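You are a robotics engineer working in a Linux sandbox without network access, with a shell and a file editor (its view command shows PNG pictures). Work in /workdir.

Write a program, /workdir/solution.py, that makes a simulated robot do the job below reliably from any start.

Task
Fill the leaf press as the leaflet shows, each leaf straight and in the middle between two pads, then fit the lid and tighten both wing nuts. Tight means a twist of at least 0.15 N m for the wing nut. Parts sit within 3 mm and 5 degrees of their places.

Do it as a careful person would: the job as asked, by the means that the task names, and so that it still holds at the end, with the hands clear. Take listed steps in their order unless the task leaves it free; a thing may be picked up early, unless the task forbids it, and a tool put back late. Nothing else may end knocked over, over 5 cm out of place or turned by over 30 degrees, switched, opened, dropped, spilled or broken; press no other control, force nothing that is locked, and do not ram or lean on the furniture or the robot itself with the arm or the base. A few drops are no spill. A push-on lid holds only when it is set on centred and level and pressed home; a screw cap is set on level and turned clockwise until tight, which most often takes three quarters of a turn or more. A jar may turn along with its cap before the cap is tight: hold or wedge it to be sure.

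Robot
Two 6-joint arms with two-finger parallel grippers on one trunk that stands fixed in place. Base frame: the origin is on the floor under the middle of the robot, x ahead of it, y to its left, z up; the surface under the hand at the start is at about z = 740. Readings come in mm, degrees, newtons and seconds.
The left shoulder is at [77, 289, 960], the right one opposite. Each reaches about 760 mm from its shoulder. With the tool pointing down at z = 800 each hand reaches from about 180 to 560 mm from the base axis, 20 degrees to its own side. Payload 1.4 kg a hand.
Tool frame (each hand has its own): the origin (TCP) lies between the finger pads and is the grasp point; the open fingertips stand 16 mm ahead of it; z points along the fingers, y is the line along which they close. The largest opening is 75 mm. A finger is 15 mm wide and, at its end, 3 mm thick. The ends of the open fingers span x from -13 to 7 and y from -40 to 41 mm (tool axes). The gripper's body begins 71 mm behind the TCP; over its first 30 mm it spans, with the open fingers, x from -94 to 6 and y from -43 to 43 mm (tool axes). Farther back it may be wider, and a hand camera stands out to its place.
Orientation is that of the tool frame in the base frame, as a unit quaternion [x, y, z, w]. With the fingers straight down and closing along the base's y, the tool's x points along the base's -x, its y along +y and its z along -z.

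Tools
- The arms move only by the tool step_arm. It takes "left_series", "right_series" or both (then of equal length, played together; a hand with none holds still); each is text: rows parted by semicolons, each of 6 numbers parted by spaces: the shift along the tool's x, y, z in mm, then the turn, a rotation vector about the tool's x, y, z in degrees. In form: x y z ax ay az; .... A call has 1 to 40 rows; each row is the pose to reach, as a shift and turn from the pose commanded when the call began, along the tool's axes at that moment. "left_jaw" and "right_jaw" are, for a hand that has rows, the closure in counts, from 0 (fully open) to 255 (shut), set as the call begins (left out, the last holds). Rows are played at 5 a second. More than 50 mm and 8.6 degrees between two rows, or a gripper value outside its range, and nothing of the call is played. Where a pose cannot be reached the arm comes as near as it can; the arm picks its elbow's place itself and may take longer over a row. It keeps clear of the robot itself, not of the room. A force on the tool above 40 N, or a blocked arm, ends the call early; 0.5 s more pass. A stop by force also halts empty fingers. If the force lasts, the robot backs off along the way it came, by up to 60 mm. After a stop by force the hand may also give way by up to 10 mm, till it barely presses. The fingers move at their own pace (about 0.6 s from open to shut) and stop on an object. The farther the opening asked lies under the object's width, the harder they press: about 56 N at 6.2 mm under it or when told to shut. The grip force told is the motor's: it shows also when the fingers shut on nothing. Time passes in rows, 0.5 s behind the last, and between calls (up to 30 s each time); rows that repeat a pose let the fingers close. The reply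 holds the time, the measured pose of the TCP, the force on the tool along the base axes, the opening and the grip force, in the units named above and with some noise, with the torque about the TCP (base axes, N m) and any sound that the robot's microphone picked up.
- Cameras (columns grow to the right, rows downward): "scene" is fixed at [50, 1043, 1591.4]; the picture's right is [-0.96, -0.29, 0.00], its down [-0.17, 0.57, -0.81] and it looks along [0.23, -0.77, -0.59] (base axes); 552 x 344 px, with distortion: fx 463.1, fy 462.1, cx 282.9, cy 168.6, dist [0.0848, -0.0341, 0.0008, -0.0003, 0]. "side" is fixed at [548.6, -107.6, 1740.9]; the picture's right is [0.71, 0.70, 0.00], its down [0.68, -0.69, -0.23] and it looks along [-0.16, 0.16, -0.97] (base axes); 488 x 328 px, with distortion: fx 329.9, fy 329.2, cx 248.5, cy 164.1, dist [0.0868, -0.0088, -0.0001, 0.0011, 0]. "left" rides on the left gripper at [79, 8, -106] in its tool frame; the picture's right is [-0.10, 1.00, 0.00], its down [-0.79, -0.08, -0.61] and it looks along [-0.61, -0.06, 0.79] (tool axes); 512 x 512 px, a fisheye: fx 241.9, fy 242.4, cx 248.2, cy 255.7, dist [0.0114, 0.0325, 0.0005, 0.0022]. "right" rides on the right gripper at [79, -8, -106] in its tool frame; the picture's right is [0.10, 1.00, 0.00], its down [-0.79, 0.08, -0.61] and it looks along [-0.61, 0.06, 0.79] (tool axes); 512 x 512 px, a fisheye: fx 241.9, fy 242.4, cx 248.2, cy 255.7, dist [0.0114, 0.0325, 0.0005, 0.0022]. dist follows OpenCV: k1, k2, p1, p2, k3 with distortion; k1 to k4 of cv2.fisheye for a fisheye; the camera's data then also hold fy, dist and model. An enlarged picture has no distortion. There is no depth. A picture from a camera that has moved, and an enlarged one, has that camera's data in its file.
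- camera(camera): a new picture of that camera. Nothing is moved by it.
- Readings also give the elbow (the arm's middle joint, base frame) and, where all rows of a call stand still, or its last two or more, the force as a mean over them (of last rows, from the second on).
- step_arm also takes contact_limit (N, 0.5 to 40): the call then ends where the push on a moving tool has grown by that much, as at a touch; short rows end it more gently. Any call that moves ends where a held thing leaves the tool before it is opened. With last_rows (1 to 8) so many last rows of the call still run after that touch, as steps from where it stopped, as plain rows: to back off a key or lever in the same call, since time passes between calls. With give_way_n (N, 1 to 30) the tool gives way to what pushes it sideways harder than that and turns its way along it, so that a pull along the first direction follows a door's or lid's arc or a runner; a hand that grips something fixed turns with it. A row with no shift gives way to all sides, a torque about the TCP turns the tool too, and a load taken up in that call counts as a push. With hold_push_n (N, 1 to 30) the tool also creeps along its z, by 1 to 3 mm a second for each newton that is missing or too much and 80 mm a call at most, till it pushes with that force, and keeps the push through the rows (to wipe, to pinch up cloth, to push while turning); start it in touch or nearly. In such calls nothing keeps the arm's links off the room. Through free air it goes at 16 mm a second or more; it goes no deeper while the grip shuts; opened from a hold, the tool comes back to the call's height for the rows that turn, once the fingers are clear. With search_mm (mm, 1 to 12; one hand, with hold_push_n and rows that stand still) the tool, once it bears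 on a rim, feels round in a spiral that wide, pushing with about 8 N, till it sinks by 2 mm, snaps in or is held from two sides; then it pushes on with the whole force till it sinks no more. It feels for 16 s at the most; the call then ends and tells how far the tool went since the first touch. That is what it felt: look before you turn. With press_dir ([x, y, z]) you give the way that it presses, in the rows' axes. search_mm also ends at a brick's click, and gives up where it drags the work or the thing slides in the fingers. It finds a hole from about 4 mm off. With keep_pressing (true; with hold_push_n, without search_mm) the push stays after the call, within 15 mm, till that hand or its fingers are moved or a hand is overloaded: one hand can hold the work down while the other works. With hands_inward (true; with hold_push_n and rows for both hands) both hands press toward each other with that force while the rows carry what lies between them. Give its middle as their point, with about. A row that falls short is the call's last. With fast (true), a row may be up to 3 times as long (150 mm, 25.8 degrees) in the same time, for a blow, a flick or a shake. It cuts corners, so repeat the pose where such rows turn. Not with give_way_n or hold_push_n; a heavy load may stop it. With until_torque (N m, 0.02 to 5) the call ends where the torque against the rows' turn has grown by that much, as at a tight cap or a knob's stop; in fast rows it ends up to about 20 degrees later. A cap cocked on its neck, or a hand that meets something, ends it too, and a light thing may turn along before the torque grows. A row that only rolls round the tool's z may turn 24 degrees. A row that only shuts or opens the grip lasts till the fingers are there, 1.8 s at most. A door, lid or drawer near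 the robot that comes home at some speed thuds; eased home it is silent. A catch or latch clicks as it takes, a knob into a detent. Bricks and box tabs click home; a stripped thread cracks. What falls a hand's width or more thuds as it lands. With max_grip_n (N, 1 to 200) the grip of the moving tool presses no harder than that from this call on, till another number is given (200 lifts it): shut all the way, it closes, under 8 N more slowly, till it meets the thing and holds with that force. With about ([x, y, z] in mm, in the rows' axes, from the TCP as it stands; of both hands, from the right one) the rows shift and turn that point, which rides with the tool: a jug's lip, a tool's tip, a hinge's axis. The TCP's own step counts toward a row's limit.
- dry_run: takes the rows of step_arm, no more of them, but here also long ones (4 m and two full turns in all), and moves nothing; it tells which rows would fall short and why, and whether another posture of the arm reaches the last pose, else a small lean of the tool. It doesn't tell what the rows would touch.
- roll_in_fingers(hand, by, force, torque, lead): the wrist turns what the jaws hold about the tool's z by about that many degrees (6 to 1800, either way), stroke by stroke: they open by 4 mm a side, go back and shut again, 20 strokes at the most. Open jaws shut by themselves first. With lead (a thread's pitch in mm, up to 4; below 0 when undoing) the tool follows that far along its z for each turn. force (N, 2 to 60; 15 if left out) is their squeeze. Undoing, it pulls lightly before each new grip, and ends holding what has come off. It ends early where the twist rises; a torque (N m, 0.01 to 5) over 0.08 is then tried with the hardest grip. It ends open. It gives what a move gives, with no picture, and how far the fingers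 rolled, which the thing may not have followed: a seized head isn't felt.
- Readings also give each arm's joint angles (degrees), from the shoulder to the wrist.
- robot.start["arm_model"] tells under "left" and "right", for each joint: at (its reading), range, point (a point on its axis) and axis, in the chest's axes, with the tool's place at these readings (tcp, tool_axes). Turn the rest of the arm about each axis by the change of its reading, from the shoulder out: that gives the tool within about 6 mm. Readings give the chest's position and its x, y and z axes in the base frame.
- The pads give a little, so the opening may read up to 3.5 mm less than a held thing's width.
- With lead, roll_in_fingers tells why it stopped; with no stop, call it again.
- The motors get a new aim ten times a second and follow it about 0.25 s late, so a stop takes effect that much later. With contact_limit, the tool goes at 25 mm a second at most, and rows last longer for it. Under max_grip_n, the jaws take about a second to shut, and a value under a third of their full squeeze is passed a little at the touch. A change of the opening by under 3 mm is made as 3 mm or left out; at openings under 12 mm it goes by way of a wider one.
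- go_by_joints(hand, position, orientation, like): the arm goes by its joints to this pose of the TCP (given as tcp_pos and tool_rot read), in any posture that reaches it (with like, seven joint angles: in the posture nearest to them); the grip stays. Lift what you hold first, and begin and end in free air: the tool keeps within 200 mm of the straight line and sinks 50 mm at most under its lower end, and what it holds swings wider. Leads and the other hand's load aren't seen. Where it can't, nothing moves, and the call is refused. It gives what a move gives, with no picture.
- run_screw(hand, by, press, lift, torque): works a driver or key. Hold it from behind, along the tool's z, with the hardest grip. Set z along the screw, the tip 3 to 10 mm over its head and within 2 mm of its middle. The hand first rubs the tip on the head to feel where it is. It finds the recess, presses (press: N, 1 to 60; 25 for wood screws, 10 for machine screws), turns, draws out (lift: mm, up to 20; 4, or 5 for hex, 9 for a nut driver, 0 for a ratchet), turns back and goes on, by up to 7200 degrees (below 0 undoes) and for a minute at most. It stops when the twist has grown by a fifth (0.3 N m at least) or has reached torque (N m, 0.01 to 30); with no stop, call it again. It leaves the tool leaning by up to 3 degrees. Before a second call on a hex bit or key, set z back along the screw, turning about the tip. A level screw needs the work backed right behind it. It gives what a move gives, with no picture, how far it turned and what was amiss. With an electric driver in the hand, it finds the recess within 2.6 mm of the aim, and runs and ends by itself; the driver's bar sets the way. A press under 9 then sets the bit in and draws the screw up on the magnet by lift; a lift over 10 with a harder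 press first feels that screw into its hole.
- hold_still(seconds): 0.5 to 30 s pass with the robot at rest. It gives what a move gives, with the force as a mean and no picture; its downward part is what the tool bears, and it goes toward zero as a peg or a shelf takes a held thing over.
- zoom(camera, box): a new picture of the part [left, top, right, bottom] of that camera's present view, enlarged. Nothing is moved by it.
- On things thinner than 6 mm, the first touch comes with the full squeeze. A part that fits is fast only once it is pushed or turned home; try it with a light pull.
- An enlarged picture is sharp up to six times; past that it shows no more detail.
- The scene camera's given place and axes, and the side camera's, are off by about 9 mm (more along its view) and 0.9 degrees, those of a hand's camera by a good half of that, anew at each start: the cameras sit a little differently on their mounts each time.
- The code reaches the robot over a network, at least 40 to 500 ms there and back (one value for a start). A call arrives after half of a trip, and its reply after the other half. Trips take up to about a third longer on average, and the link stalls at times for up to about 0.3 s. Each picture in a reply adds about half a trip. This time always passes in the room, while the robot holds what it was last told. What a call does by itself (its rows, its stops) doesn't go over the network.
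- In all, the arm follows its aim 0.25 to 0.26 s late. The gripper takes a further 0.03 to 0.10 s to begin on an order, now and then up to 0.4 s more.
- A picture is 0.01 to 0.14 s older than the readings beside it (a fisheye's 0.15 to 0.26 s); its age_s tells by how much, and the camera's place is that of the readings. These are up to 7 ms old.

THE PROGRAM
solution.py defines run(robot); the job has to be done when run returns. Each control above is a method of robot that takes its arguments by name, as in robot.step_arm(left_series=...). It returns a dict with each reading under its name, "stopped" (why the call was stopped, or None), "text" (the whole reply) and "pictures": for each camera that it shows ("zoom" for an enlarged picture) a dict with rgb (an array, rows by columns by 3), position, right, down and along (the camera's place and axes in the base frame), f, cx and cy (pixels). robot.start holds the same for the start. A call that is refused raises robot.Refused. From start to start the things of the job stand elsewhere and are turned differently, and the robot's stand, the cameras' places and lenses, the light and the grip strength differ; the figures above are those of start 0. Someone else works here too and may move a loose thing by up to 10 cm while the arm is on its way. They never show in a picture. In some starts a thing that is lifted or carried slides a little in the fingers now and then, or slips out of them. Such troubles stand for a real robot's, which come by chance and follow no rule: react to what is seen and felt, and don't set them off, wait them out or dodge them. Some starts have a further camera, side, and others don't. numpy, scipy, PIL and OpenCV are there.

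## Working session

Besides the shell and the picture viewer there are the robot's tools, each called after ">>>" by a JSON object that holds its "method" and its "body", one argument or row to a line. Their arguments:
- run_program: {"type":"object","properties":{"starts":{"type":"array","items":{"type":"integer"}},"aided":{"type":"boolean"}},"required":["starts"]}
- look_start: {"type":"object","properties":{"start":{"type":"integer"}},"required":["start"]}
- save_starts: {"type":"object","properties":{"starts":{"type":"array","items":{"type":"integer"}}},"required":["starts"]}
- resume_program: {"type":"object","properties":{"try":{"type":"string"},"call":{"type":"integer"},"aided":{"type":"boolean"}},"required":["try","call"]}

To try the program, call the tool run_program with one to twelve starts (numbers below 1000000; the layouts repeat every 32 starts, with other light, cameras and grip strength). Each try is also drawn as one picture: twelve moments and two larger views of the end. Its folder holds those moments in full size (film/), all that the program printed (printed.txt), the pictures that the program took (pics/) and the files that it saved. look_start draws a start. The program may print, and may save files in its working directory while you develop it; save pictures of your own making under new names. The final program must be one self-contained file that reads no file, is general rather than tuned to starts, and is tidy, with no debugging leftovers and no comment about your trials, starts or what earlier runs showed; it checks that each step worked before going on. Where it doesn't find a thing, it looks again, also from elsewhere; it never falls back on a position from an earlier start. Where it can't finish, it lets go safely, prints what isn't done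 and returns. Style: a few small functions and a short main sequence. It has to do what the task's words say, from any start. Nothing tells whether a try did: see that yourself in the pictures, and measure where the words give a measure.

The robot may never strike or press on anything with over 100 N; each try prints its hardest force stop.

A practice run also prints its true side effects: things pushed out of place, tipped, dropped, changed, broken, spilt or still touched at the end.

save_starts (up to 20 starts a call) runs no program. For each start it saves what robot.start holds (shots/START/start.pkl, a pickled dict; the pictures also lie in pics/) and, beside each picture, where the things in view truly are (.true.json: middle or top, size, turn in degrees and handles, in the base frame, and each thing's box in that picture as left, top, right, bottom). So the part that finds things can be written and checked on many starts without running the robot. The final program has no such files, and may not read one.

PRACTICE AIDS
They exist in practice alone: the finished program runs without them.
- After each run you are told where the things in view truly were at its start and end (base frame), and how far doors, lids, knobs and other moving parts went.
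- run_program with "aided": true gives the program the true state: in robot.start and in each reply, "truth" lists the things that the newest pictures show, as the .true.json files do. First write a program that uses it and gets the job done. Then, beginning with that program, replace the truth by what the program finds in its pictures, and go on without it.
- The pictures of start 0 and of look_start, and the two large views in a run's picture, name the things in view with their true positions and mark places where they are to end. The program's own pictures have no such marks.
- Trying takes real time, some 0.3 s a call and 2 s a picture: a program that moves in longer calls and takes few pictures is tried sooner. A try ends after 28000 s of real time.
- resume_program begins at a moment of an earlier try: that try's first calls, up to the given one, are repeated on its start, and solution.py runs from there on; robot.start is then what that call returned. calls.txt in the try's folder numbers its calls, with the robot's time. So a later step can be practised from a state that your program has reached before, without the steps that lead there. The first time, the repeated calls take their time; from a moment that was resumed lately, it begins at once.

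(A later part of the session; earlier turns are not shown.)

>>> {"method": "run_program", "body": {
  "starts": [106,107,108,109,110,111,112,113,114,115,116,117]
}}

```text
start 106: the program ran to its end; ended at 1343 s after 725 calls; force stops 0; side effects: none; picture: runs/042_start106/film.png
truly, at the start (base frame, mm): press base middle [306.0, 40.0, 769.0], turned 106.0 degrees; blotting pad middle [298.0, 308.0, 754.0], turned -92.0 degrees; red oak leaf middle [367.0, -123.0, 753.0], turned -82.0 degrees; blotting pad middle [383.0, 305.0, 754.0], turned -92.0 degrees; yellow beech leaf middle [452.0, -112.0, 753.0], turned -82.0 degrees; blotting pad middle [468.0, 303.0, 754.0], turned -92.0 degrees; green salal leaf middle [283.0, -134.0, 753.0], turned -82.0 degrees; blotting pad middle [553.0, 301.0, 754.0], turned -92.0 degrees; press lid middle [555.0, -132.0, 758.0], turned -77.0 degrees; wing nut middle [462.0, 102.0, 750.0], turned -86.0 degrees; wing nut middle [563.0, 61.0, 746.0], turned -174.0 degrees; leaf rest middle [409.0, -117.0, 746.0], turned -82.0 degrees; pad rest middle [425.0, 304.0, 746.0], turned -92.0 degrees; leaf press leaflet middle [737.0, 141.0, 873.0], turned -96.0 degrees
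truly, at the end (base frame, mm): press base middle [303.0, 43.0, 769.0], turned 100.0 degrees; blotting pad middle [303.0, 44.0, 769.0], turned -80.0 degrees; blotting pad middle [303.0, 43.0, 756.0], turned -80.0 degrees; yellow beech leaf middle [303.0, 42.0, 766.0], turned 100.0 degrees; blotting pad middle [303.0, 43.0, 763.0], turned -80.0 degrees; green salal leaf middle [304.0, 43.0, 772.0], turned 99.0 degrees; blotting pad middle [303.0, 44.0, 775.0], turned -81.0 degrees; press lid middle [303.0, 42.0, 784.0], turned -80.0 degrees; wing nut middle [292.0, 108.0, 800.0], turned 14.0 degrees; wing nut middle [314.0, -22.0, 800.0], turned -66.0 degrees; pad rest middle [425.0, 304.0, 746.0], turned -92.0 degrees; oak tray middle [375.0, 590.0, 751.0], turned -90.0 degrees; blue t-shirt middle [498.0, -569.0, 742.0], its own corners (two of the hem, then the upper outer ends) [[246.0, -436.0, 742.0], [292.0, -766.0, 742.0], [647.0, -803.0, 743.0], [577.0, -303.0, 743.0]], the middle of its top edge [699.0, -541.0, 742.0], 100% lying open; leaf rest middle [411.0, -116.0, 746.0], turned -82.0 degrees; twin vase middle [557.0, 600.0, 789.0], turned -90.0 degrees

start 107: the program ran to its end; ended at 1763 s after 888 calls; force stops 0; side effects: none; picture: runs/042_start107/film.png
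truly, at the start (base frame, mm): press base middle [368.0, 188.0, 769.0], turned 175.0 degrees; blotting pad middle [275.0, 368.0, 754.0], turned -94.0 degrees; red oak leaf middle [359.0, -101.0, 753.0], turned -84.0 degrees; blotting pad middle [360.0, 362.0, 754.0], turned -94.0 degrees; yellow beech leaf middle [444.0, -93.0, 753.0], turned -84.0 degrees; blotting pad middle [445.0, 355.0, 754.0], turned -94.0 degrees; green salal leaf middle [275.0, -110.0, 753.0], turned -84.0 degrees; blotting pad middle [530.0, 349.0, 754.0], turned -94.0 degrees; press lid middle [528.0, -84.0, 758.0], turned -84.0 degrees; wing nut middle [532.0, 200.0, 746.0], turned -105.0 degrees; wing nut middle [501.0, 78.0, 746.0], turned 77.0 degrees; leaf rest middle [401.0, -97.0, 746.0], turned -84.0 degrees; pad rest middle [402.0, 358.0, 746.0], turned -94.0 degrees; oak tray middle [375.0, 640.0, 751.0], turned -90.0 degrees; twin vase middle [557.0, 650.0, 789.0], turned -90.0 degrees
truly, at the end (base frame, mm): press base middle [286.0, 51.0, 769.0], turned 95.0 degrees; blotting pad middle [286.0, 52.0, 769.0], turned -85.0 degrees; red oak leaf middle [287.0, 52.0, 760.0], turned 94.0 degrees; blotting pad middle [286.0, 51.0, 756.0], turned -85.0 degrees; yellow beech leaf middle [286.0, 51.0, 766.0], turned 94.0 degrees; blotting pad middle [286.0, 52.0, 763.0], turned -85.0 degrees; green salal leaf middle [286.0, 51.0, 772.0], turned 94.0 degrees; blotting pad middle [286.0, 51.0, 775.0], turned -85.0 degrees; press lid middle [286.0, 51.0, 784.0], turned -86.0 degrees; wing nut middle [291.0, -15.0, 800.0], turned -26.0 degrees; wing nut middle [281.0, 117.0, 800.0], turned -165.0 degrees; pad rest middle [402.0, 358.0, 746.0], turned -94.0 degrees; blue t-shirt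 middle [498.0, -519.0, 742.0], its own corners (two of the hem, then the upper outer ends) [[246.0, -386.0, 742.0], [292.0, -716.0, 742.0], [647.0, -753.0, 743.0], [577.0, -253.0, 743.0]], the middle of its top edge [699.0, -491.0, 742.0], 100% lying open; oak tray middle [375.0, 640.0, 751.0], turned -90.0 degrees; leaf rest middle [401.0, -97.0, 746.0], turned -84.0 degrees; twin vase middle [557.0, 650.0, 789.0], turned -90.0 degrees
[164] Trying again, because a part has slipped out of the left hand.
[224] Trying again, because a part has slipped out of the left hand.

start 108: the program ran to its end; ended at 1768 s after 863 calls; force stops 0; side effects: none; picture: runs/042_start108/film.png
truly, at the start (base frame, mm): press base middle [378.0, 108.0, 769.0], turned -46.0 degrees; blotting pad middle [305.0, 320.0, 754.0], turned -88.0 degrees; red oak leaf middle [388.0, -110.0, 753.0], turned -101.0 degrees; blotting pad middle [390.0, 322.0, 754.0], turned -88.0 degrees; yellow beech leaf middle [471.0, -126.0, 753.0], turned -101.0 degrees; blotting pad middle [475.0, 325.0, 754.0], turned -88.0 degrees; green salal leaf middle [304.0, -94.0, 753.0], turned -101.0 degrees; blotting pad middle [560.0, 327.0, 754.0], turned -88.0 degrees; press lid middle [542.0, -118.0, 759.0], turned -26.0 degrees; wing nut middle [497.0, 94.0, 750.0], turned -111.0 degrees; wing nut middle [526.0, -22.0, 746.0], turned 158.0 degrees; leaf rest middle [429.0, -118.0, 746.0], turned -101.0 degrees; pad rest middle [432.0, 324.0, 746.0], turned -88.0 degrees; oak tray middle [375.0, 640.0, 751.0], turned -90.0 degrees; twin vase middle [557.0, 650.0, 789.0], turned -90.0 degrees
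truly, at the end (base frame, mm): press base middle [304.0, 77.0, 769.0], turned -95.0 degrees; blotting pad middle [304.0, 76.0, 769.0], turned 85.0 degrees; red oak leaf middle [305.0, 78.0, 760.0], turned -95.0 degrees; blotting pad middle [304.0, 77.0, 756.0], turned -95.0 degrees; yellow beech leaf middle [304.0, 77.0, 766.0], turned -95.0 degrees; blotting pad middle [304.0, 79.0, 763.0], turned 85.0 degrees; green salal leaf middle [304.0, 77.0, 772.0], turned -95.0 degrees; blotting pad middle [304.0, 76.0, 775.0], turned 85.0 degrees; press lid middle [304.0, 77.0, 784.0], turned 85.0 degrees; wing nut middle [310.0, 143.0, 800.0], turned -157.0 degrees; wing nut middle [298.0, 12.0, 800.0], turned 108.0 degrees; pad rest middle [432.0, 324.0, 746.0], turned -88.0 degrees; blue t-shirt middle [498.0, -519.0, 742.0], its own corners (two of the hem, then the upper outer ends) [[246.0, -386.0, 742.0], [292.0, -716.0, 742.0], [647.0, -753.0, 743.0], [577.0, -253.0, 743.0]], the middle of its top edge [699.0, -491.0, 742.0], 100% lying open; oak tray middle [375.0, 640.0, 751.0], turned -90.0 degrees; leaf rest middle [429.0, -118.0, 746.0], turned -101.0 degrees; twin vase middle [557.0, 650.0, 789.0], turned -90.0 degrees

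start 109: the program ran to its end; ended at 2602 s after 1889 calls; force stops 0; side effects: none; picture: runs/042_start109/film.png
truly, at the start (base frame, mm): press base middle [389.0, 152.0, 769.0], turned -31.0 degrees; blotting pad middle [395.0, 377.0, 754.0], turned -85.0 degrees; red oak leaf middle [410.0, -18.0, 753.0], turned -90.0 degrees; blotting pad middle [480.0, 384.0, 754.0], turned -85.0 degrees; yellow beech leaf middle [495.0, -15.0, 764.0], turned -89.0 degrees; blotting pad middle [565.0, 390.0, 754.0], turned -85.0 degrees; green salal leaf middle [325.0, -19.0, 753.0], turned -90.0 degrees; blotting pad middle [649.0, 397.0, 754.0], turned -85.0 degrees; press lid middle [561.0, 20.0, 757.0], turned -3.0 degrees; wing nut middle [488.0, 260.0, 750.0], turned -59.0 degrees; wing nut middle [606.0, 249.0, 750.0], turned -94.0 degrees; leaf rest middle [452.0, -18.0, 746.0], turned -90.0 degrees; oak tray middle [425.0, 690.0, 751.0], turned -90.0 degrees; pad rest middle [522.0, 387.0, 746.0], turned -85.0 degrees
truly, at the end (base frame, mm): press base middle [295.0, 119.0, 769.0], turned -80.0 degrees; blotting pad middle [295.0, 118.0, 756.0], turned -80.0 degrees; red oak leaf middle [295.0, 119.0, 760.0], turned -80.0 degrees; blotting pad middle [295.0, 119.0, 763.0], turned 99.0 degrees; yellow beech leaf middle [495.0, -15.0, 764.0], turned -89.0 degrees; blotting pad middle [565.0, 390.0, 754.0], turned -85.0 degrees; green salal leaf middle [325.0, -19.0, 753.0], turned -90.0 degrees; blotting pad middle [649.0, 397.0, 754.0], turned -85.0 degrees; press lid middle [561.0, 21.0, 756.0], turned -3.0 degrees; wing nut middle [488.0, 260.0, 750.0], turned -59.0 degrees; wing nut middle [606.0, 249.0, 750.0], turned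 -94.0 degrees; pad rest middle [522.0, 387.0, 746.0], turned -85.0 degrees; blue t-shirt middle [548.0, -469.0, 742.0], its own corners (two of the hem, then the upper outer ends) [[296.0, -336.0, 742.0], [342.0, -666.0, 742.0], [697.0, -703.0, 743.0], [627.0, -203.0, 743.0]], the middle of its top edge [749.0, -441.0, 742.0], 100% lying open; oak tray middle [425.0, 690.0, 751.0], turned -90.0 degrees; leaf rest middle [452.0, -18.0, 746.0], turned -90.0 degrees
[729] Trying again, because no loose yellow leaf is to be seen.
[998] Trying again, because no loose yellow leaf is to be seen.
[1266] Trying again, because no loose yellow leaf is to be seen.
[1532] Trying again, because no loose yellow leaf is to be seen.
[1798] Trying again, because no loose yellow leaf is to be seen.
[2063] Trying again, because no loose yellow leaf is to be seen.
[2326] Trying again, because no loose yellow leaf is to be seen.
[2588] Not done, because no loose yellow leaf is to be seen.

start 110: the program ran to its end; ended at 1512 s after 828 calls; force stops 0; side effects: none; picture: runs/042_start110/film.png
truly, at the start (base frame, mm): press base middle [414.0, 61.0, 769.0], turned 145.0 degrees; blotting pad middle [341.0, 306.0, 754.0], turned -94.0 degrees; red oak leaf middle [405.0, -124.0, 753.0], turned -117.0 degrees; blotting pad middle [426.0, 300.0, 754.0], turned -94.0 degrees; yellow beech leaf middle [480.0, -163.0, 753.0], turned -117.0 degrees; blotting pad middle [511.0, 294.0, 754.0], turned -94.0 degrees; green salal leaf middle [330.0, -85.0, 753.0], turned -117.0 degrees; blotting pad middle [596.0, 288.0, 754.0], turned -94.0 degrees; press lid middle [556.0, -202.0, 758.0], turned -117.0 degrees; wing nut middle [616.0, 102.0, 750.0], turned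 -71.0 degrees; wing nut middle [625.0, 17.0, 750.0], turned -105.0 degrees; leaf rest middle [443.0, -143.0, 746.0], turned -117.0 degrees; pad rest middle [469.0, 297.0, 746.0], turned -94.0 degrees
truly, at the end (base frame, mm): press base middle [341.0, 79.0, 769.0], turned 81.0 degrees; blotting pad middle [341.0, 78.0, 763.0], turned 81.0 degrees; red oak leaf middle [341.0, 79.0, 760.0], turned -99.0 degrees; blotting pad middle [341.0, 79.0, 756.0], turned -98.0 degrees; yellow beech leaf middle [341.0, 78.0, 766.0], turned -98.0 degrees; blotting pad middle [341.0, 78.0, 769.0], turned 81.0 degrees; green salal leaf middle [342.0, 79.0, 772.0], turned -98.0 degrees; blotting pad middle [341.0, 79.0, 775.0], turned 82.0 degrees; press lid middle [341.0, 78.0, 784.0], turned -98.0 degrees; wing nut middle [351.0, 144.0, 800.0], turned 26.0 degrees; wing nut middle [331.0, 14.0, 800.0], turned -7.0 degrees; pad rest middle [469.0, 297.0, 746.0], turned -94.0 degrees; oak tray middle [425.0, 590.0, 751.0], turned -90.0 degrees; leaf rest middle [443.0, -143.0, 746.0], turned -117.0 degrees; blue t-shirt middle [548.0, -569.0, 742.0], its own corners (two of the hem, then the upper outer ends) [[296.0, -436.0, 742.0], [342.0, -766.0, 742.0], [697.0, -803.0, 743.0], [627.0, -303.0, 743.0]], the middle of its top edge [749.0, -541.0, 742.0], 100% lying open; twin vase middle [607.0, 600.0, 789.0], turned -90.0 degrees

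start 111: the program ran to its end; ended at 1446 s after 782 calls; force stops 0; side effects: none; picture: runs/042_start111/film.png
truly, at the start (base frame, mm): press base middle [390.0, 187.0, 769.0], turned -4.0 degrees; blotting pad middle [292.0, 334.0, 754.0], turned -89.0 degrees; red oak leaf middle [353.0, -38.0, 753.0], turned -78.0 degrees; blotting pad middle [377.0, 336.0, 754.0], turned -89.0 degrees; yellow beech leaf middle [437.0, -20.0, 753.0], turned -78.0 degrees; blotting pad middle [462.0, 338.0, 754.0], turned -89.0 degrees; green salal leaf middle [270.0, -56.0, 753.0], turned -78.0 degrees; blotting pad middle [547.0, 339.0, 754.0], turned -89.0 degrees; press lid middle [512.0, -34.0, 758.0], turned -101.0 degrees; wing nut middle [497.0, 130.0, 750.0], turned -84.0 degrees; wing nut middle [542.0, 162.0, 750.0], turned -81.0 degrees; leaf rest middle [395.0, -29.0, 746.0], turned -78.0 degrees; oak tray middle [375.0, 640.0, 751.0], turned -90.0 degrees; pad rest middle [420.0, 337.0, 746.0], turned -89.0 degrees; twin vase middle [557.0, 650.0, 789.0], turned -90.0 degrees
truly, at the end (base frame, mm): press base middle [291.0, 103.0, 769.0], turned -99.0 degrees; blotting pad middle [292.0, 104.0, 763.0], turned -99.0 degrees; red oak leaf middle [292.0, 102.0, 760.0], turned 81.0 degrees; blotting pad middle [292.0, 103.0, 756.0], turned -99.0 degrees; yellow beech leaf middle [292.0, 102.0, 766.0], turned 81.0 degrees; blotting pad middle [292.0, 102.0, 769.0], turned -99.0 degrees; green salal leaf middle [292.0, 103.0, 772.0], turned -99.0 degrees; blotting pad middle [292.0, 103.0, 776.0], turned 81.0 degrees; press lid middle [292.0, 104.0, 784.0], turned -99.0 degrees; wing nut middle [302.0, 168.0, 800.0], turned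 -150.0 degrees; wing nut middle [280.0, 38.0, 800.0], turned 22.0 degrees; pad rest middle [420.0, 337.0, 746.0], turned -89.0 degrees; blue t-shirt middle [498.0, -519.0, 742.0], its own corners (two of the hem, then the upper outer ends) [[246.0, -386.0, 742.0], [292.0, -716.0, 742.0], [647.0, -753.0, 743.0], [577.0, -253.0, 743.0]], the middle of its top edge [699.0, -491.0, 742.0], 100% lying open; oak tray middle [375.0, 640.0, 751.0], turned -90.0 degrees; twin vase middle [557.0, 650.0, 789.0], turned -90.0 degrees; leaf rest middle [395.0, -29.0, 746.0], turned -78.0 degrees

start 112: the program ran to its end; ended at 1574 s after 865 calls; force stops 0; side effects: none; picture: runs/042_start112/film.png
truly, at the start (base frame, mm): press base middle [486.0, 24.0, 769.0], turned 86.0 degrees; blotting pad middle [358.0, 265.0, 754.0], turned -92.0 degrees; red oak leaf middle [397.0, -155.0, 753.0], turned -89.0 degrees; blotting pad middle [443.0, 262.0, 754.0], turned -92.0 degrees; yellow beech leaf middle [482.0, -154.0, 753.0], turned -89.0 degrees; blotting pad middle [528.0, 260.0, 754.0], turned -92.0 degrees; green salal leaf middle [312.0, -157.0, 753.0], turned -89.0 degrees; blotting pad middle [613.0, 257.0, 754.0], turned -92.0 degrees; press lid middle [592.0, -177.0, 758.0], turned -86.0 degrees; wing nut middle [563.0, 122.0, 746.0], turned -86.0 degrees; wing nut middle [605.0, 100.0, 750.0], turned -85.0 degrees; oak tray middle [425.0, 540.0, 751.0], turned -90.0 degrees; leaf rest middle [440.0, -154.0, 746.0], turned -89.0 degrees; pad rest middle [485.0, 261.0, 746.0], turned -92.0 degrees; twin vase middle [607.0, 550.0, 789.0], turned -90.0 degrees
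truly, at the end (base frame, mm): press base middle [371.0, 19.0, 769.0], turned 86.0 degrees; blotting pad middle [371.0, 19.0, 756.0], turned -94.0 degrees; red oak leaf middle [370.0, 18.0, 760.0], turned 86.0 degrees; blotting pad middle [371.0, 18.0, 763.0], turned -94.0 degrees; yellow beech leaf middle [371.0, 17.0, 766.0], turned 86.0 degrees; blotting pad middle [371.0, 18.0, 769.0], turned -94.0 degrees; green salal leaf middle [371.0, 18.0, 772.0], turned 86.0 degrees; blotting pad middle [371.0, 18.0, 775.0], turned -94.0 degrees; press lid middle [372.0, 19.0, 784.0], turned -94.0 degrees; wing nut middle [366.0, -47.0, 800.0], turned -18.0 degrees; wing nut middle [375.0, 85.0, 800.0], turned -157.0 degrees; oak tray middle [425.0, 540.0, 751.0], turned -90.0 degrees; pad rest middle [485.0, 261.0, 746.0], turned -92.0 degrees; leaf rest middle [440.0, -154.0, 746.0], turned -89.0 degrees; blue t-shirt middle [548.0, -619.0, 742.0], its own corners (two of the hem, then the upper outer ends) [[296.0, -486.0, 742.0], [342.0, -816.0, 742.0], [697.0, -853.0, 743.0], [627.0, -353.0, 743.0]], the middle of its top edge [749.0, -591.0, 742.0], 100% lying open; twin vase middle [607.0, 550.0, 789.0], turned -90.0 degrees

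start 113: the program ran to its end; ended at 1919 s after 950 calls; force stops 0; side effects: none; picture: runs/042_start113/film.png
truly, at the start (base frame, mm): press base middle [491.0, 176.0, 769.0], turned 9.0 degrees; blotting pad middle [412.0, 336.0, 754.0], turned -83.0 degrees; red oak leaf middle [463.0, -117.0, 753.0], turned -77.0 degrees; blotting pad middle [496.0, 346.0, 754.0], turned -83.0 degrees; yellow beech leaf middle [546.0, -97.0, 753.0], turned -77.0 degrees; blotting pad middle [581.0, 356.0, 754.0], turned -83.0 degrees; green salal leaf middle [380.0, -136.0, 753.0], turned -77.0 degrees; blotting pad middle [665.0, 366.0, 754.0], turned -83.0 degrees; press lid middle [621.0, -45.0, 758.0], turned 127.0 degrees; wing nut middle [647.0, 143.0, 746.0], turned -22.0 degrees; wing nut middle [528.0, 100.0, 750.0], turned -82.0 degrees; oak tray middle [475.0, 640.0, 751.0], turned -90.0 degrees; leaf rest middle [505.0, -107.0, 746.0], turned -77.0 degrees; pad rest middle [538.0, 351.0, 746.0], turned -83.0 degrees; twin vase middle [657.0, 650.0, 789.0], turned -90.0 degrees
truly, at the end (base frame, mm): press base middle [388.0, 31.0, 769.0], turned 87.0 degrees; blotting pad middle [388.0, 31.0, 756.0], turned -93.0 degrees; red oak leaf middle [388.0, 32.0, 760.0], turned 87.0 degrees; blotting pad middle [388.0, 32.0, 763.0], turned -93.0 degrees; yellow beech leaf middle [388.0, 31.0, 766.0], turned 86.0 degrees; blotting pad middle [388.0, 32.0, 769.0], turned 87.0 degrees; green salal leaf middle [388.0, 32.0, 772.0], turned 87.0 degrees; blotting pad middle [388.0, 30.0, 775.0], turned 87.0 degrees; press lid middle [388.0, 31.0, 784.0], turned -93.0 degrees; wing nut middle [384.0, -35.0, 800.0], turned -24.0 degrees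; wing nut middle [392.0, 97.0, 800.0], turned -156.0 degrees; pad rest middle [543.0, 349.0, 746.0], turned -83.0 degrees; oak tray middle [475.0, 640.0, 751.0], turned -90.0 degrees; blue t-shirt middle [598.0, -519.0, 742.0], its own corners (two of the hem, then the upper outer ends) [[346.0, -386.0, 742.0], [392.0, -716.0, 742.0], [747.0, -753.0, 743.0], [677.0, -253.0, 743.0]], the middle of its top edge [799.0, -491.0, 742.0], 100% lying open; leaf rest middle [505.0, -107.0, 746.0], turned -77.0 degrees

start 114: the program ran to its end; ended at 1471 s after 763 calls; force stops 0; side effects: none; picture: runs/042_start114/film.png
truly, at the start (base frame, mm): press base middle [402.0, 14.0, 769.0], turned -179.0 degrees; blotting pad middle [300.0, 212.0, 754.0], turned -72.0 degrees; red oak leaf middle [361.0, -102.0, 753.0], turned -97.0 degrees; blotting pad middle [381.0, 239.0, 754.0], turned -72.0 degrees; yellow beech leaf middle [445.0, -113.0, 753.0], turned -97.0 degrees; blotting pad middle [462.0, 265.0, 754.0], turned -72.0 degrees; green salal leaf middle [277.0, -92.0, 753.0], turned -97.0 degrees; blotting pad middle [542.0, 292.0, 754.0], turned -72.0 degrees; press lid middle [530.0, -124.0, 758.0], turned -97.0 degrees; wing nut middle [578.0, 116.0, 750.0], turned -95.0 degrees; wing nut middle [519.0, 110.0, 750.0], turned -87.0 degrees; leaf rest middle [403.0, -108.0, 746.0], turned -97.0 degrees; oak tray middle [375.0, 590.0, 751.0], turned -90.0 degrees; pad rest middle [421.0, 252.0, 746.0], turned -72.0 degrees; twin vase middle [557.0, 600.0, 789.0], turned -90.0 degrees; leaf press leaflet middle [713.0, -19.0, 873.0], turned -88.0 degrees
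truly, at the end (base frame, mm): press base middle [345.0, 34.0, 769.0], turned -114.0 degrees; blotting pad middle [346.0, 35.0, 763.0], turned 67.0 degrees; red oak leaf middle [346.0, 36.0, 760.0], turned -114.0 degrees; blotting pad middle [345.0, 34.0, 756.0], turned -113.0 degrees; yellow beech leaf middle [346.0, 34.0, 766.0], turned -113.0 degrees; blotting pad middle [346.0, 35.0, 769.0], turned 67.0 degrees; green salal leaf middle [346.0, 35.0, 772.0], turned -113.0 degrees; blotting pad middle [345.0, 34.0, 775.0], turned 67.0 degrees; press lid middle [346.0, 35.0, 784.0], turned 67.0 degrees; wing nut middle [319.0, -26.0, 800.0], turned -5.0 degrees; wing nut middle [372.0, 95.0, 800.0], turned -154.0 degrees; pad rest middle [421.0, 252.0, 746.0], turned -72.0 degrees; oak tray middle [375.0, 590.0, 751.0], turned -90.0 degrees; blue t-shirt middle [498.0, -569.0, 742.0], its own corners (two of the hem, then the upper outer ends) [[246.0, -436.0, 742.0], [292.0, -766.0, 742.0], [647.0, -803.0, 743.0], [577.0, -303.0, 743.0]], the middle of its top edge [699.0, -541.0, 742.0], 100% lying open; leaf rest middle [403.0, -108.0, 746.0], turned -97.0 degrees; twin vase middle [557.0, 600.0, 789.0], turned -90.0 degrees

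start 115: the program ran to its end; ended at 1514 s after 827 calls; force stops 0; side effects: none; picture: runs/042_start115/film.png
truly, at the start (base frame, mm): press base middle [342.0, 132.0, 769.0], turned 97.0 degrees; blotting pad middle [228.0, 391.0, 754.0], turned -86.0 degrees; red oak leaf middle [308.0, -47.0, 753.0], turned -92.0 degrees; blotting pad middle [313.0, 397.0, 754.0], turned -86.0 degrees; yellow beech leaf middle [393.0, -50.0, 753.0], turned -92.0 degrees; blotting pad middle [397.0, 404.0, 754.0], turned -86.0 degrees; green salal leaf middle [223.0, -43.0, 753.0], turned -92.0 degrees; blotting pad middle [482.0, 410.0, 754.0], turned -86.0 degrees; press lid middle [463.0, -88.0, 757.0], turned 77.0 degrees; wing nut middle [478.0, 209.0, 750.0], turned -83.0 degrees; wing nut middle [450.0, 87.0, 750.0], turned -94.0 degrees; leaf rest middle [351.0, -48.0, 746.0], turned -92.0 degrees; pad rest middle [355.0, 400.0, 746.0], turned -86.0 degrees; blue t-shirt middle [448.0, -469.0, 742.0], its own corners (two of the hem, then the upper outer ends) [[196.0, -336.0, 742.0], [242.0, -666.0, 742.0], [597.0, -703.0, 743.0], [527.0, -203.0, 743.0]], the middle of its top edge [649.0, -441.0, 742.0], 100% lying open; leaf press leaflet middle [687.0, 198.0, 873.0], turned -79.0 degrees
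truly, at the end (base frame, mm): press base middle [295.0, 125.0, 769.0], turned 63.0 degrees; blotting pad middle [295.0, 125.0, 775.0], turned 63.0 degrees; red oak leaf middle [295.0, 126.0, 760.0], turned -117.0 degrees; blotting pad middle [295.0, 124.0, 763.0], turned 63.0 degrees; yellow beech leaf middle [296.0, 126.0, 766.0], turned -117.0 degrees; blotting pad middle [295.0, 125.0, 756.0], turned -117.0 degrees; green salal leaf middle [296.0, 124.0, 772.0], turned -117.0 degrees; blotting pad middle [295.0, 124.0, 769.0], turned 63.0 degrees; press lid middle [295.0, 124.0, 784.0], turned 63.0 degrees; wing nut middle [265.0, 67.0, 800.0], turned -7.0 degrees; wing nut middle [325.0, 184.0, 800.0], turned -152.0 degrees; pad rest middle [355.0, 400.0, 746.0], turned -86.0 degrees; blue t-shirt middle [448.0, -469.0, 742.0], its own corners (two of the hem, then the upper outer ends) [[196.0, -336.0, 742.0], [242.0, -666.0, 742.0], [597.0, -703.0, 743.0], [527.0, -203.0, 743.0]], the middle of its top edge [649.0, -441.0, 742.0], 100% lying open; oak tray middle [325.0, 690.0, 751.0], turned -90.0 degrees; twin vase middle [507.0, 700.0, 789.0], turned -90.0 degrees; leaf rest middle [356.0, -48.0, 746.0], turned -92.0 degrees

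start 116: the program ran to its end; ended at 1606 s after 809 calls; force stops 0; side effects: none; picture: runs/042_start116/film.png
truly, at the start (base frame, mm): press base middle [344.0, 140.0, 769.0], turned -168.0 degrees; blotting pad middle [273.0, 357.0, 754.0], turned -83.0 degrees; red oak leaf middle [371.0, -61.0, 753.0], turned -93.0 degrees; blotting pad middle [358.0, 367.0, 754.0], turned -83.0 degrees; yellow beech leaf middle [456.0, -66.0, 753.0], turned -93.0 degrees; blotting pad middle [442.0, 376.0, 754.0], turned -83.0 degrees; green salal leaf middle [286.0, -56.0, 753.0], turned -93.0 degrees; blotting pad middle [527.0, 386.0, 754.0], turned -83.0 degrees; press lid middle [541.0, -72.0, 758.0], turned -93.0 degrees; wing nut middle [553.0, 245.0, 746.0], turned -114.0 degrees; wing nut middle [545.0, 156.0, 746.0], turned -4.0 degrees; leaf rest middle [413.0, -64.0, 746.0], turned -93.0 degrees; oak tray middle [375.0, 690.0, 751.0], turned -90.0 degrees; pad rest middle [400.0, 371.0, 746.0], turned -83.0 degrees; twin vase middle [557.0, 700.0, 789.0], turned -90.0 degrees
truly, at the end (base frame, mm): press base middle [305.0, 114.0, 769.0], turned -101.0 degrees; blotting pad middle [305.0, 115.0, 769.0], turned 79.0 degrees; red oak leaf middle [304.0, 116.0, 760.0], turned -101.0 degrees; blotting pad middle [305.0, 115.0, 756.0], turned -101.0 degrees; yellow beech leaf middle [305.0, 114.0, 766.0], turned -101.0 degrees; blotting pad middle [305.0, 114.0, 763.0], turned 79.0 degrees; green salal leaf middle [305.0, 116.0, 772.0], turned -101.0 degrees; blotting pad middle [305.0, 115.0, 775.0], turned 79.0 degrees; press lid middle [305.0, 114.0, 784.0], turned -101.0 degrees; wing nut middle [292.0, 49.0, 800.0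], turned -18.0 degrees; wing nut middle [318.0, 178.0, 800.0], turned -148.0 degrees; pad rest middle [400.0, 371.0, 746.0], turned -83.0 degrees; blue t-shirt middle [498.0, -469.0, 742.0], its own corners (two of the hem, then the upper outer ends) [[246.0, -336.0, 742.0], [292.0, -666.0, 742.0], [647.0, -703.0, 743.0], [577.0, -203.0, 743.0]], the middle of its top edge [699.0, -441.0, 742.0], 100% lying open; oak tray middle [375.0, 690.0, 751.0], turned -90.0 degrees; leaf rest middle [413.0, -64.0, 746.0], turned -93.0 degrees; twin vase middle [557.0, 700.0, 789.0], turned -90.0 degrees

start 117: the program ran to its end; ended at 1681 s after 896 calls; force stops 0; side effects: none; picture: runs/042_start117/film.png
truly, at the start (base frame, mm): press base middle [310.0, 99.0, 769.0], turned 20.0 degrees; blotting pad middle [222.0, 331.0, 754.0], turned -82.0 degrees; red oak leaf middle [313.0, -120.0, 753.0], turned -83.0 degrees; blotting pad middle [307.0, 343.0, 754.0], turned -82.0 degrees; yellow beech leaf middle [397.0, -110.0, 753.0], turned -83.0 degrees; blotting pad middle [391.0, 355.0, 754.0], turned -82.0 degrees; green salal leaf middle [228.0, -131.0, 753.0], turned -83.0 degrees; blotting pad middle [475.0, 367.0, 754.0], turned -82.0 degrees; press lid middle [481.0, -99.0, 758.0], turned -83.0 degrees; wing nut middle [485.0, 223.0, 746.0], turned 21.0 degrees; wing nut middle [477.0, 129.0, 746.0], turned 101.0 degrees; leaf rest middle [355.0, -115.0, 746.0], turned -83.0 degrees; pad rest middle [349.0, 349.0, 746.0], turned -82.0 degrees; leaf press leaflet middle [684.0, 172.0, 873.0], turned -88.0 degrees
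truly, at the end (base frame, mm): press base middle [289.0, 69.0, 769.0], turned 74.0 degrees; blotting pad middle [289.0, 68.0, 775.0], turned -106.0 degrees; red oak leaf middle [290.0, 68.0, 760.0], turned 73.0 degrees; blotting pad middle [289.0, 69.0, 763.0], turned -106.0 degrees; yellow beech leaf middle [290.0, 69.0, 766.0], turned 74.0 degrees; blotting pad middle [289.0, 68.0, 756.0], turned -106.0 degrees; green salal leaf middle [290.0, 68.0, 772.0], turned 74.0 degrees; blotting pad middle [289.0, 68.0, 769.0], turned -106.0 degrees; press lid middle [290.0, 70.0, 784.0], turned 74.0 degrees; wing nut middle [271.0, 6.0, 800.0], turned 160.0 degrees; wing nut middle [308.0, 132.0, 800.0], turned -157.0 degrees; pad rest middle [349.0, 349.0, 746.0], turned -82.0 degrees; blue t-shirt middle [448.0, -519.0, 742.0], its own corners (two of the hem, then the upper outer ends) [[196.0, -386.0, 742.0], [242.0, -716.0, 742.0], [597.0, -753.0, 743.0], [527.0, -253.0, 743.0]], the middle of its top edge [649.0, -491.0, 742.0], 100% lying open; oak tray middle [325.0, 640.0, 751.0], turned -90.0 degrees; leaf rest middle [355.0, -115.0, 746.0], turned -83.0 degrees; twin vase middle [507.0, 650.0, 789.0], turned -90.0 degrees
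[772] Trying again, because a part has slipped out of the right hand.
```

```bash
cd /workdir; sed -n 1,200p runs/042_start109/log.txt | cut -c1-190 | awk '/DONE calibrate/{c++} c>=2' | head -120
```

```text
[234 p45] persist == DONE calibrate  call 162 cpu 13
[239 p47] sight right lid (554.0 10.0 748.0 y0.0 t0.0) -> (558.1 17.4 745.4 y-2.8 t21.9) s0.92 r0.13 post0.00 hole1.00
[250 p48] persist == DONE free_the_leaves  call 172 cpu 14
[255 p50] sight left pad (392.0 382.0 748.0 y96.0 t0.0) -> (390.5 382.0 753.5 y95.0 t0.0) s0.97 r0.08 post0.00 hole0.96
[255 p50] plan_move pad (390.5 382.0 753.5 y95.0 t0.0) left at0 tilt0 -> (310.5 117.5 753.7 y89.1 t0.0)
[264 p51] sight_press left (310.1 117.4 741.9 y89.1 t0.0) top(310.1 117.3 741.7 y89.1 t0.6) s0.92 post0.85
[269 p52] sight left pad (390.5 382.0 753.5 y95.0 t0.0) -> (388.9 381.1 753.3 y95.2 t0.0) s0.99 r0.07 post0.00 hole1.00
[278 p52] pick pad w55.6
[280 p53] measure_load [ 0.88 -0.55  1.39  0.66 -0.94  0.12] w55.6 s0.98 r0.08 post0.00 hole0.92
[286 p54] sight_press left (312.2 117.9 742.6 y89.2 t0.0) top(312.2 118.0 743.4 y89.1 t0.6) s0.87 post0.75
[286 p54] side_view_error [-0.5  2.  -0.7 -0.1]
[290 p55] measure_load [-0.08 -0.07 -6.43 -0.22  3.14 -0.21] w55.3 s0.97 r0.10 post0.00 hole0.88
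[306 p56] measure_load [ 0.    0.02  0.08 -0.06 -0.27 -0.  ] w55.3 s0.95 r0.11 post0.00 hole0.83
[310 p57] measure_load [ 0.   -0.    0.01  0.08 -0.03  0.  ] w55.3 s0.96 r0.10 post0.00 hole0.88
[314 p58] sight_press left (294.4 120.9 742.5 y100.3 t0.0) top(294.4 121.2 742.9 y100.4 t0.3) s0.91 post0.85
[316 p59] measure_load [ 0.   -0.    0.06 -0.03 -0.    0.  ] w55.3 s0.94 r0.11 post0.00 hole0.67
[327 p60] measure_load [ 0.03 -0.02  0.03  0.05 -0.01  0.02] w55.3 s0.96 r0.12 post0.00 hole0.83
[332 p61] sight_press left (293.2 120.2 743.4 y99.9 t0.0) top(292.2 120.0 745.1 y99.9 t0.4) s0.99 bolts 0.75 tip0.97 off[-0.5  0.9  0.8 -0. ]
[332 p61] lies_right pad OK [ -0.02   1.07 -10.26   0.34  -0.28  -0.02] s0.99 r0.09 post0.00 hole0.00 topoff [-0.6  0.8]
[332 p61] persist == DONE add_layer pad call 220 cpu 19
[342 p63] sight right red leaf (406.0 -34.0 748.0 y90.0 t0.0) -> (406.4 -23.9 751.4 y-89.3 t0.0) s0.93 r0.19 post0.00 hole0.00
[342 p63] plan_move red leaf (406.4 -23.9 751.4 y-89.3 t0.0) right at9 tilt-10 -> (292.9 119.8 759.9 y-80.1 t0.0)
[348 p64] sight right red leaf (406.4 -23.9 751.4 y-89.3 t0.0) -> (408.7 -21.8 750.6 y-89.1 t0.0) s0.94 r0.17 post0.00 hole0.00
[356 p64] pick red leaf w38.5
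[358 p65] measure_load [-1.31  0.54  0.57 -1.79 -0.21 -0.  ] w38.5 s0.93 r0.18 post0.00 hole0.00
[363 p66] sight_press right (293.9 120.7 742.5 y100.7 t0.0) top(293.5 119.9 744.0 y100.1 t0.1) s1.00 bolts 1.00 tip1.00 off[ 0.1  0.6 -0.3 -0.5]
[363 p66] measure_load [ 0.28  0.25 -1.16 -1.24  0.26 -2.6 ] w38.1 s0.92 r0.19 post0.00 hole0.00
[367 p67] sight_press right (294.0 120.8 741.9 y100.1 t0.0) top(293.3 120.2 743.4 y100.0 t0.2) s0.88 bolts 0.97 tip0.95 off[-0.1  1.   1.2 -0.2]
[367 p67] measure_load [-0.15 -0.07 -0.18 -0.02 -0.04 -0.  ] w38.1 s0.94 r0.18 post0.00 hole0.00
[376 p68] sight_press right (293.2 121.7 742.7 y100.4 t0.0) top(292.0 120.5 743.5 y100.2 t0.1) s0.87 bolts 0.96 tip0.78 off[-0.   1.   0.  -0.2]
[376 p68] measure_load [ 0.29  0.03  0.3  -0.33 -0.25  0.05] w38.1 s0.90 r0.19 post0.00 hole0.00
[385 p69] sight_press right (293.6 121.7 741.6 y100.3 t0.0) top(292.9 121.1 742.7 y100.3 t0.3) s0.88 bolts 0.97 tip0.95 off[-0.3  1.   1.2 -0.1]
[385 p69] measure_load [-0.24 -0.01 -0.29  0.22  0.28  0.02] w38.1 s0.93 r0.19 post0.00 hole0.00
[393 p70] sight_press right (293.7 121.3 742.6 y100.4 t0.0) top(292.4 120.8 743.2 y100.3 t0.3) s0.86 bolts 0.96 tip0.77 off[ 0.3  1.2 -0.  -0.1]
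[393 p70] measure_load [ 0.2  -0.02  0.19 -0.21 -0.21 -0.04] w38.1 s0.92 r0.19 post0.00 hole0.00
[393 p70] lay_leaf before release [-0.6 -0.4  9.6 -0.1 -0.1 -0.2] topoff [0.3 1.1] flip 180
[397 p71] sight_press right (293.9 122.7 743.1 y100.4 t0.0) top(293.2 121.5 745.0 y100.3 t0.2) s0.99 bolts 0.88 tip0.73 off[-0.4  0.9  0.9 -0.2]
[397 p71] lies_right red leaf OK [-0.38 -0.23  0.47 -0.44  0.29 -0.15] s0.97 r0.16 post0.00 hole0.00 topoff [-0.4  0.9]
[397 p71] persist == DONE add_layer red leaf call 255 cpu 26
[407 p73] sight left pad (478.0 390.0 748.0 y96.0 t0.0) -> (475.8 390.5 753.2 y95.1 t0.0) s0.97 r0.07 post0.00 hole1.00
[407 p73] plan_move pad (475.8 390.5 753.2 y95.1 t0.0) left at0 tilt0 -> (293.9 122.7 761.6 y-79.6 t0.0)
[416 p74] sight_press left (293.4 121.5 742.8 y100.0 t0.0) top(292.5 121.1 744.3 y99.9 t0.6) s0.99 bolts 0.75 tip1.00 off[-0.6  0.8  0.9 -0.1]
[425 p75] sight left pad (475.8 390.5 753.2 y95.1 t0.0) -> (476.1 389.8 753.1 y95.0 t0.0) s0.97 r0.09 post0.00 hole0.92
[434 p75] pick pad w55.6
[435 p76] measure_load [-0.52 -0.27 -0.8   0.28 -0.24 -0.06] w55.6 s0.98 r0.08 post0.00 hole0.96
[444 p77] sight_press left (295.6 121.0 742.4 y100.1 t0.0) top(294.6 120.2 744.1 y100.0 t0.5) s0.97 bolts 0.87 tip0.84 off[-0.7  1.1  1.3 -0. ]
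[444 p77] side_view_error [ 0.9  2.1  0.4 -0. ]
[446 p78] measure_load [-0.01 -0.   -0.07 -0.09 -0.06  0.  ] w55.6 s0.96 r0.10 post0.00 hole0.83
[462 p79] measure_load [-0.37  0.02  0.09  0.01 -0.13  0.03] w55.6 s0.93 r0.14 post0.00 hole0.67
[467 p80] sight_press left (293.6 120.4 743.2 y100.0 t0.0) top(293.1 120.4 744.6 y99.5 t0.4) s0.99 bolts 0.70 tip0.92 off[-0.3  0.4  0.6 -0.5]
[467 p80] lies_right pad OK [ -0.11  -0.55 -17.19   0.5    0.48 179.51] s0.99 r0.07 post0.00 hole0.00 topoff [-0.4  0.4]
[467 p80] persist == DONE add_layer pad call 291 cpu 29
[477 p82] sight right yellow leaf (500.0 -24.0 748.0 y120.0 t0.0) -> None s0.59 r0.50 post0.00 hole0.00
[482 p84] sight right yellow leaf (500.0 -14.0 748.0 y102.0 t0.0) -> None s0.62 r0.45 post0.00 hole0.00
[492 p86] sight left yellow leaf (508.0 -38.0 748.0 y114.0 t0.0) -> None s0.65 r0.44 post0.00 hole0.00
[497 p88] sight left yellow leaf (506.0 -44.0 748.0 y102.0 t0.0) -> None s0.63 r0.47 post0.00 hole0.00
[512 p91] sight left yellow leaf (502.0 -46.0 748.0 y108.0 t0.0) -> None s0.60 r0.47 post0.00 hole0.00
[525 p94] sight right yellow leaf (482.0 -26.0 775.0 y114.0 t0.0) -> None s0.53 r0.54 post0.00 hole0.00
[531 p96] sight right yellow leaf (492.0 -28.0 775.0 y102.0 t0.0) -> None s0.51 r0.56 post0.00 hole0.00
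[541 p98] sight left yellow leaf (492.0 -16.0 775.0 y108.0 t0.0) -> None s0.65 r0.43 post0.00 hole0.00
[546 p100] sight left yellow leaf (496.0 -20.0 775.0 y102.0 t0.0) -> None s0.63 r0.46 post0.00 hole0.00
[561 p103] sight left yellow leaf (484.0 -8.0 775.0 y114.0 t0.0) -> None s0.53 r0.56 post0.00 hole0.00
[574 p106] sight right yellow leaf (354.0 -354.0 748.0 y12.0 t0.0) -> None s0.01 r0.99 post0.00 hole0.00
[574 p107] sight right yellow leaf (322.0 500.0 748.0 y24.0 t0.0) -> None s0.03 r0.98 post0.00 hole0.00
[574 p108] sight right yellow leaf (300.0 70.0 748.0 y66.0 t0.0) -> None s0.19 r0.84 post0.00 hole0.00
[574 p109] sight right yellow leaf (294.0 166.0 748.0 y108.0 t0.0) -> None s0.25 r0.79 post0.00 hole0.00
[574 p110] sight right yellow leaf (242.0 -16.0 748.0 y108.0 t0.0) -> None s0.22 r0.83 post0.00 hole0.00
[584 p112] sight right yellow leaf (564.0 422.0 748.0 y132.0 t0.0) -> None s0.40 r0.71 post0.00 hole0.00
[584 p113] sight right yellow leaf (568.0 328.0 748.0 y60.0 t0.0) -> None s0.28 r0.78 post0.00 hole0.00
[584 p114] sight right yellow leaf (648.0 426.0 748.0 y126.0 t0.0) -> None s0.38 r0.73 post0.00 hole0.00
[584 p115] sight right yellow leaf (652.0 334.0 748.0 y60.0 t0.0) -> None s0.32 r0.73 post0.00 hole0.00
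[584 p116] sight right yellow leaf (786.0 -42.0 748.0 y18.0 t0.0) -> None s0.26 r0.80 post0.00 hole0.00
[599 p118] sight left yellow leaf (338.0 -336.0 748.0 y24.0 t0.0) -> None s0.50 r0.54 post0.00 hole0.00
[599 p119] sight left yellow leaf (510.0 -38.0 748.0 y108.0 t0.0) -> None s0.65 r0.43 post0.00 hole0.00
[599 p120] sight left yellow leaf (562.0 448.0 748.0 y54.0 t0.0) -> None s0.39 r0.73 post0.00 hole0.00
[599 p121] sight left yellow leaf (654.0 454.0 748.0 y132.0 t0.0) -> None s0.30 r0.76 post0.00 hole0.00
[599 p122] sight left yellow leaf (660.0 356.0 748.0 y54.0 t0.0) -> None s0.33 r0.73 post0.00 hole0.00
[608 p124] sight left yellow leaf (504.0 -44.0 748.0 y102.0 t0.0) -> None s0.63 r0.46 post0.00 hole0.00
[608 p125] sight left yellow leaf (566.0 428.0 748.0 y54.0 t0.0) -> None s0.22 r0.81 post0.00 hole0.00
[608 p126] sight left yellow leaf (580.0 -242.0 748.0 y24.0 t0.0) -> None s0.35 r0.71 post0.00 hole0.00
[608 p127] sight left yellow leaf (656.0 456.0 748.0 y132.0 t0.0) -> None s0.36 r0.77 post0.00 hole0.00
[608 p128] sight left yellow leaf (662.0 358.0 748.0 y54.0 t0.0) -> None s0.30 r0.74 post0.00 hole0.00
[622 p130] sight right yellow leaf (304.0 84.0 748.0 y114.0 t0.0) -> None s0.25 r0.84 post0.00 hole0.00
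[622 p131] sight right yellow leaf (236.0 -30.0 748.0 y108.0 t0.0) -> None s0.22 r0.83 post0.00 hole0.00
[622 p132] sight right yellow leaf (232.0 -452.0 748.0 y66.0 t0.0) -> None s0.10 r0.93 post0.00 hole0.00
[622 p133] sight right yellow leaf (632.0 406.0 748.0 y126.0 t0.0) -> None s0.40 r0.74 post0.00 hole0.00
[622 p134] sight right yellow leaf (636.0 324.0 748.0 y60.0 t0.0) -> None s0.35 r0.75 post0.00 hole0.00
[634 p136] sight left yellow leaf (304.0 58.0 748.0 y60.0 t0.0) -> None s0.29 r0.81 post0.00 hole0.00
[634 p137] sight left yellow leaf (504.0 -48.0 748.0 y108.0 t0.0) -> None s0.60 r0.48 post0.00 hole0.00
[634 p138] sight left yellow leaf (568.0 342.0 748.0 y144.0 t0.0) -> None s0.33 r0.73 post0.00 hole0.00
[634 p139] sight left yellow leaf (614.0 -202.0 748.0 y150.0 t0.0) -> None s0.28 r0.73 post0.00 hole0.00
[634 p140] sight left yellow leaf (654.0 354.0 748.0 y54.0 t0.0) -> None s0.32 r0.74 post0.00 hole0.00
[644 p142] sight left yellow leaf (562.0 448.0 748.0 y54.0 t0.0) -> None s0.29 r0.76 post0.00 hole0.00
[644 p143] sight left yellow leaf (574.0 348.0 748.0 y138.0 t0.0) -> None s0.27 r0.77 post0.00 hole0.00
[644 p144] sight left yellow leaf (656.0 452.0 748.0 y132.0 t0.0) -> None s0.27 r0.77 post0.00 hole0.00
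[644 p145] sight left yellow leaf (660.0 356.0 748.0 y54.0 t0.0) -> None s0.30 r0.76 post0.00 hole0.00
[644 p146] sight left yellow leaf (768.0 368.0 748.0 y12.0 t0.0) -> None s0.15 r0.88 post0.00 hole0.00
[659 p148] sight right yellow leaf (364.0 504.0 748.0 y12.0 t0.0) -> None s0.00 r1.00 post0.00 hole0.00
[659 p149] sight right yellow leaf (300.0 76.0 748.0 y66.0 t0.0) -> None s0.19 r0.84 post0.00 hole0.00
[659 p150] sight right yellow leaf (294.0 166.0 748.0 y114.0 t0.0) -> None s0.23 r0.81 post0.00 hole0.00
[659 p151] sight right yellow leaf (498.0 -18.0 748.0 y120.0 t0.0) -> None s0.49 r0.61 post0.00 hole0.00
[659 p152] sight right yellow leaf (244.0 -12.0 748.0 y102.0 t0.0) -> None s0.18 r0.85 post0.00 hole0.00
[669 p154] sight right yellow leaf (564.0 424.0 748.0 y126.0 t0.0) -> None s0.39 r0.71 post0.00 hole0.00
[669 p155] sight right yellow leaf (572.0 332.0 748.0 y132.0 t0.0) -> None s0.35 r0.72 post0.00 hole0.00
[669 p156] sight right yellow leaf (648.0 426.0 748.0 y126.0 t0.0) -> None s0.38 r0.73 post0.00 hole0.00
[669 p157] sight right yellow leaf (652.0 340.0 748.0 y60.0 t0.0) -> None s0.29 r0.75 post0.00 hole0.00
[669 p158] sight right yellow leaf (786.0 -42.0 748.0 y18.0 t0.0) -> None s0.24 r0.81 post0.00 hole0.00
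[684 p160] sight left yellow leaf (304.0 68.0 748.0 y66.0 t0.0) -> None s0.19 r0.83 post0.00 hole0.00
[684 p161] sight left yellow leaf (300.0 158.0 748.0 y114.0 t0.0) -> None s0.12 r0.89 post0.00 hole0.00
[684 p162] sight left yellow leaf (562.0 448.0 748.0 y54.0 t0.0) -> None s0.40 r0.72 post0.00 hole0.00
[684 p163] sight left yellow leaf (654.0 454.0 748.0 y132.0 t0.0) -> None s0.31 r0.75 post0.00 hole0.00
[684 p164] sight left yellow leaf (660.0 360.0 748.0 y60.0 t0.0) -> None s0.29 r0.75 post0.00 hole0.00
[694 p166] sight left yellow leaf (504.0 -42.0 748.0 y102.0 t0.0) -> None s0.62 r0.47 post0.00 hole0.00
[694 p167] sight left yellow leaf (568.0 426.0 748.0 y60.0 t0.0) -> None s0.22 r0.81 post0.00 hole0.00
[694 p168] sight left yellow leaf (576.0 354.0 748.0 y132.0 t0.0) -> None s0.24 r0.80 post0.00 hole0.00
[694 p169] sight left yellow leaf (658.0 456.0 748.0 y126.0 t0.0) -> None s0.35 r0.77 post0.00 hole0.00
[694 p170] sight left yellow leaf (662.0 364.0 748.0 y60.0 t0.0) -> None s0.26 r0.79 post0.00 hole0.00
[707 p172] sight right yellow leaf (304.0 90.0 748.0 y114.0 t0.0) -> None s0.21 r0.87 post0.00 hole0.00
[707 p173] sight right yellow leaf (236.0 -28.0 748.0 y108.0 t0.0) -> None s0.23 r0.83 post0.00 hole0.00
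[707 p174] sight right yellow leaf (234.0 -444.0 748.0 y72.0 t0.0) -> None s0.10 r0.92 post0.00 hole0.00
```

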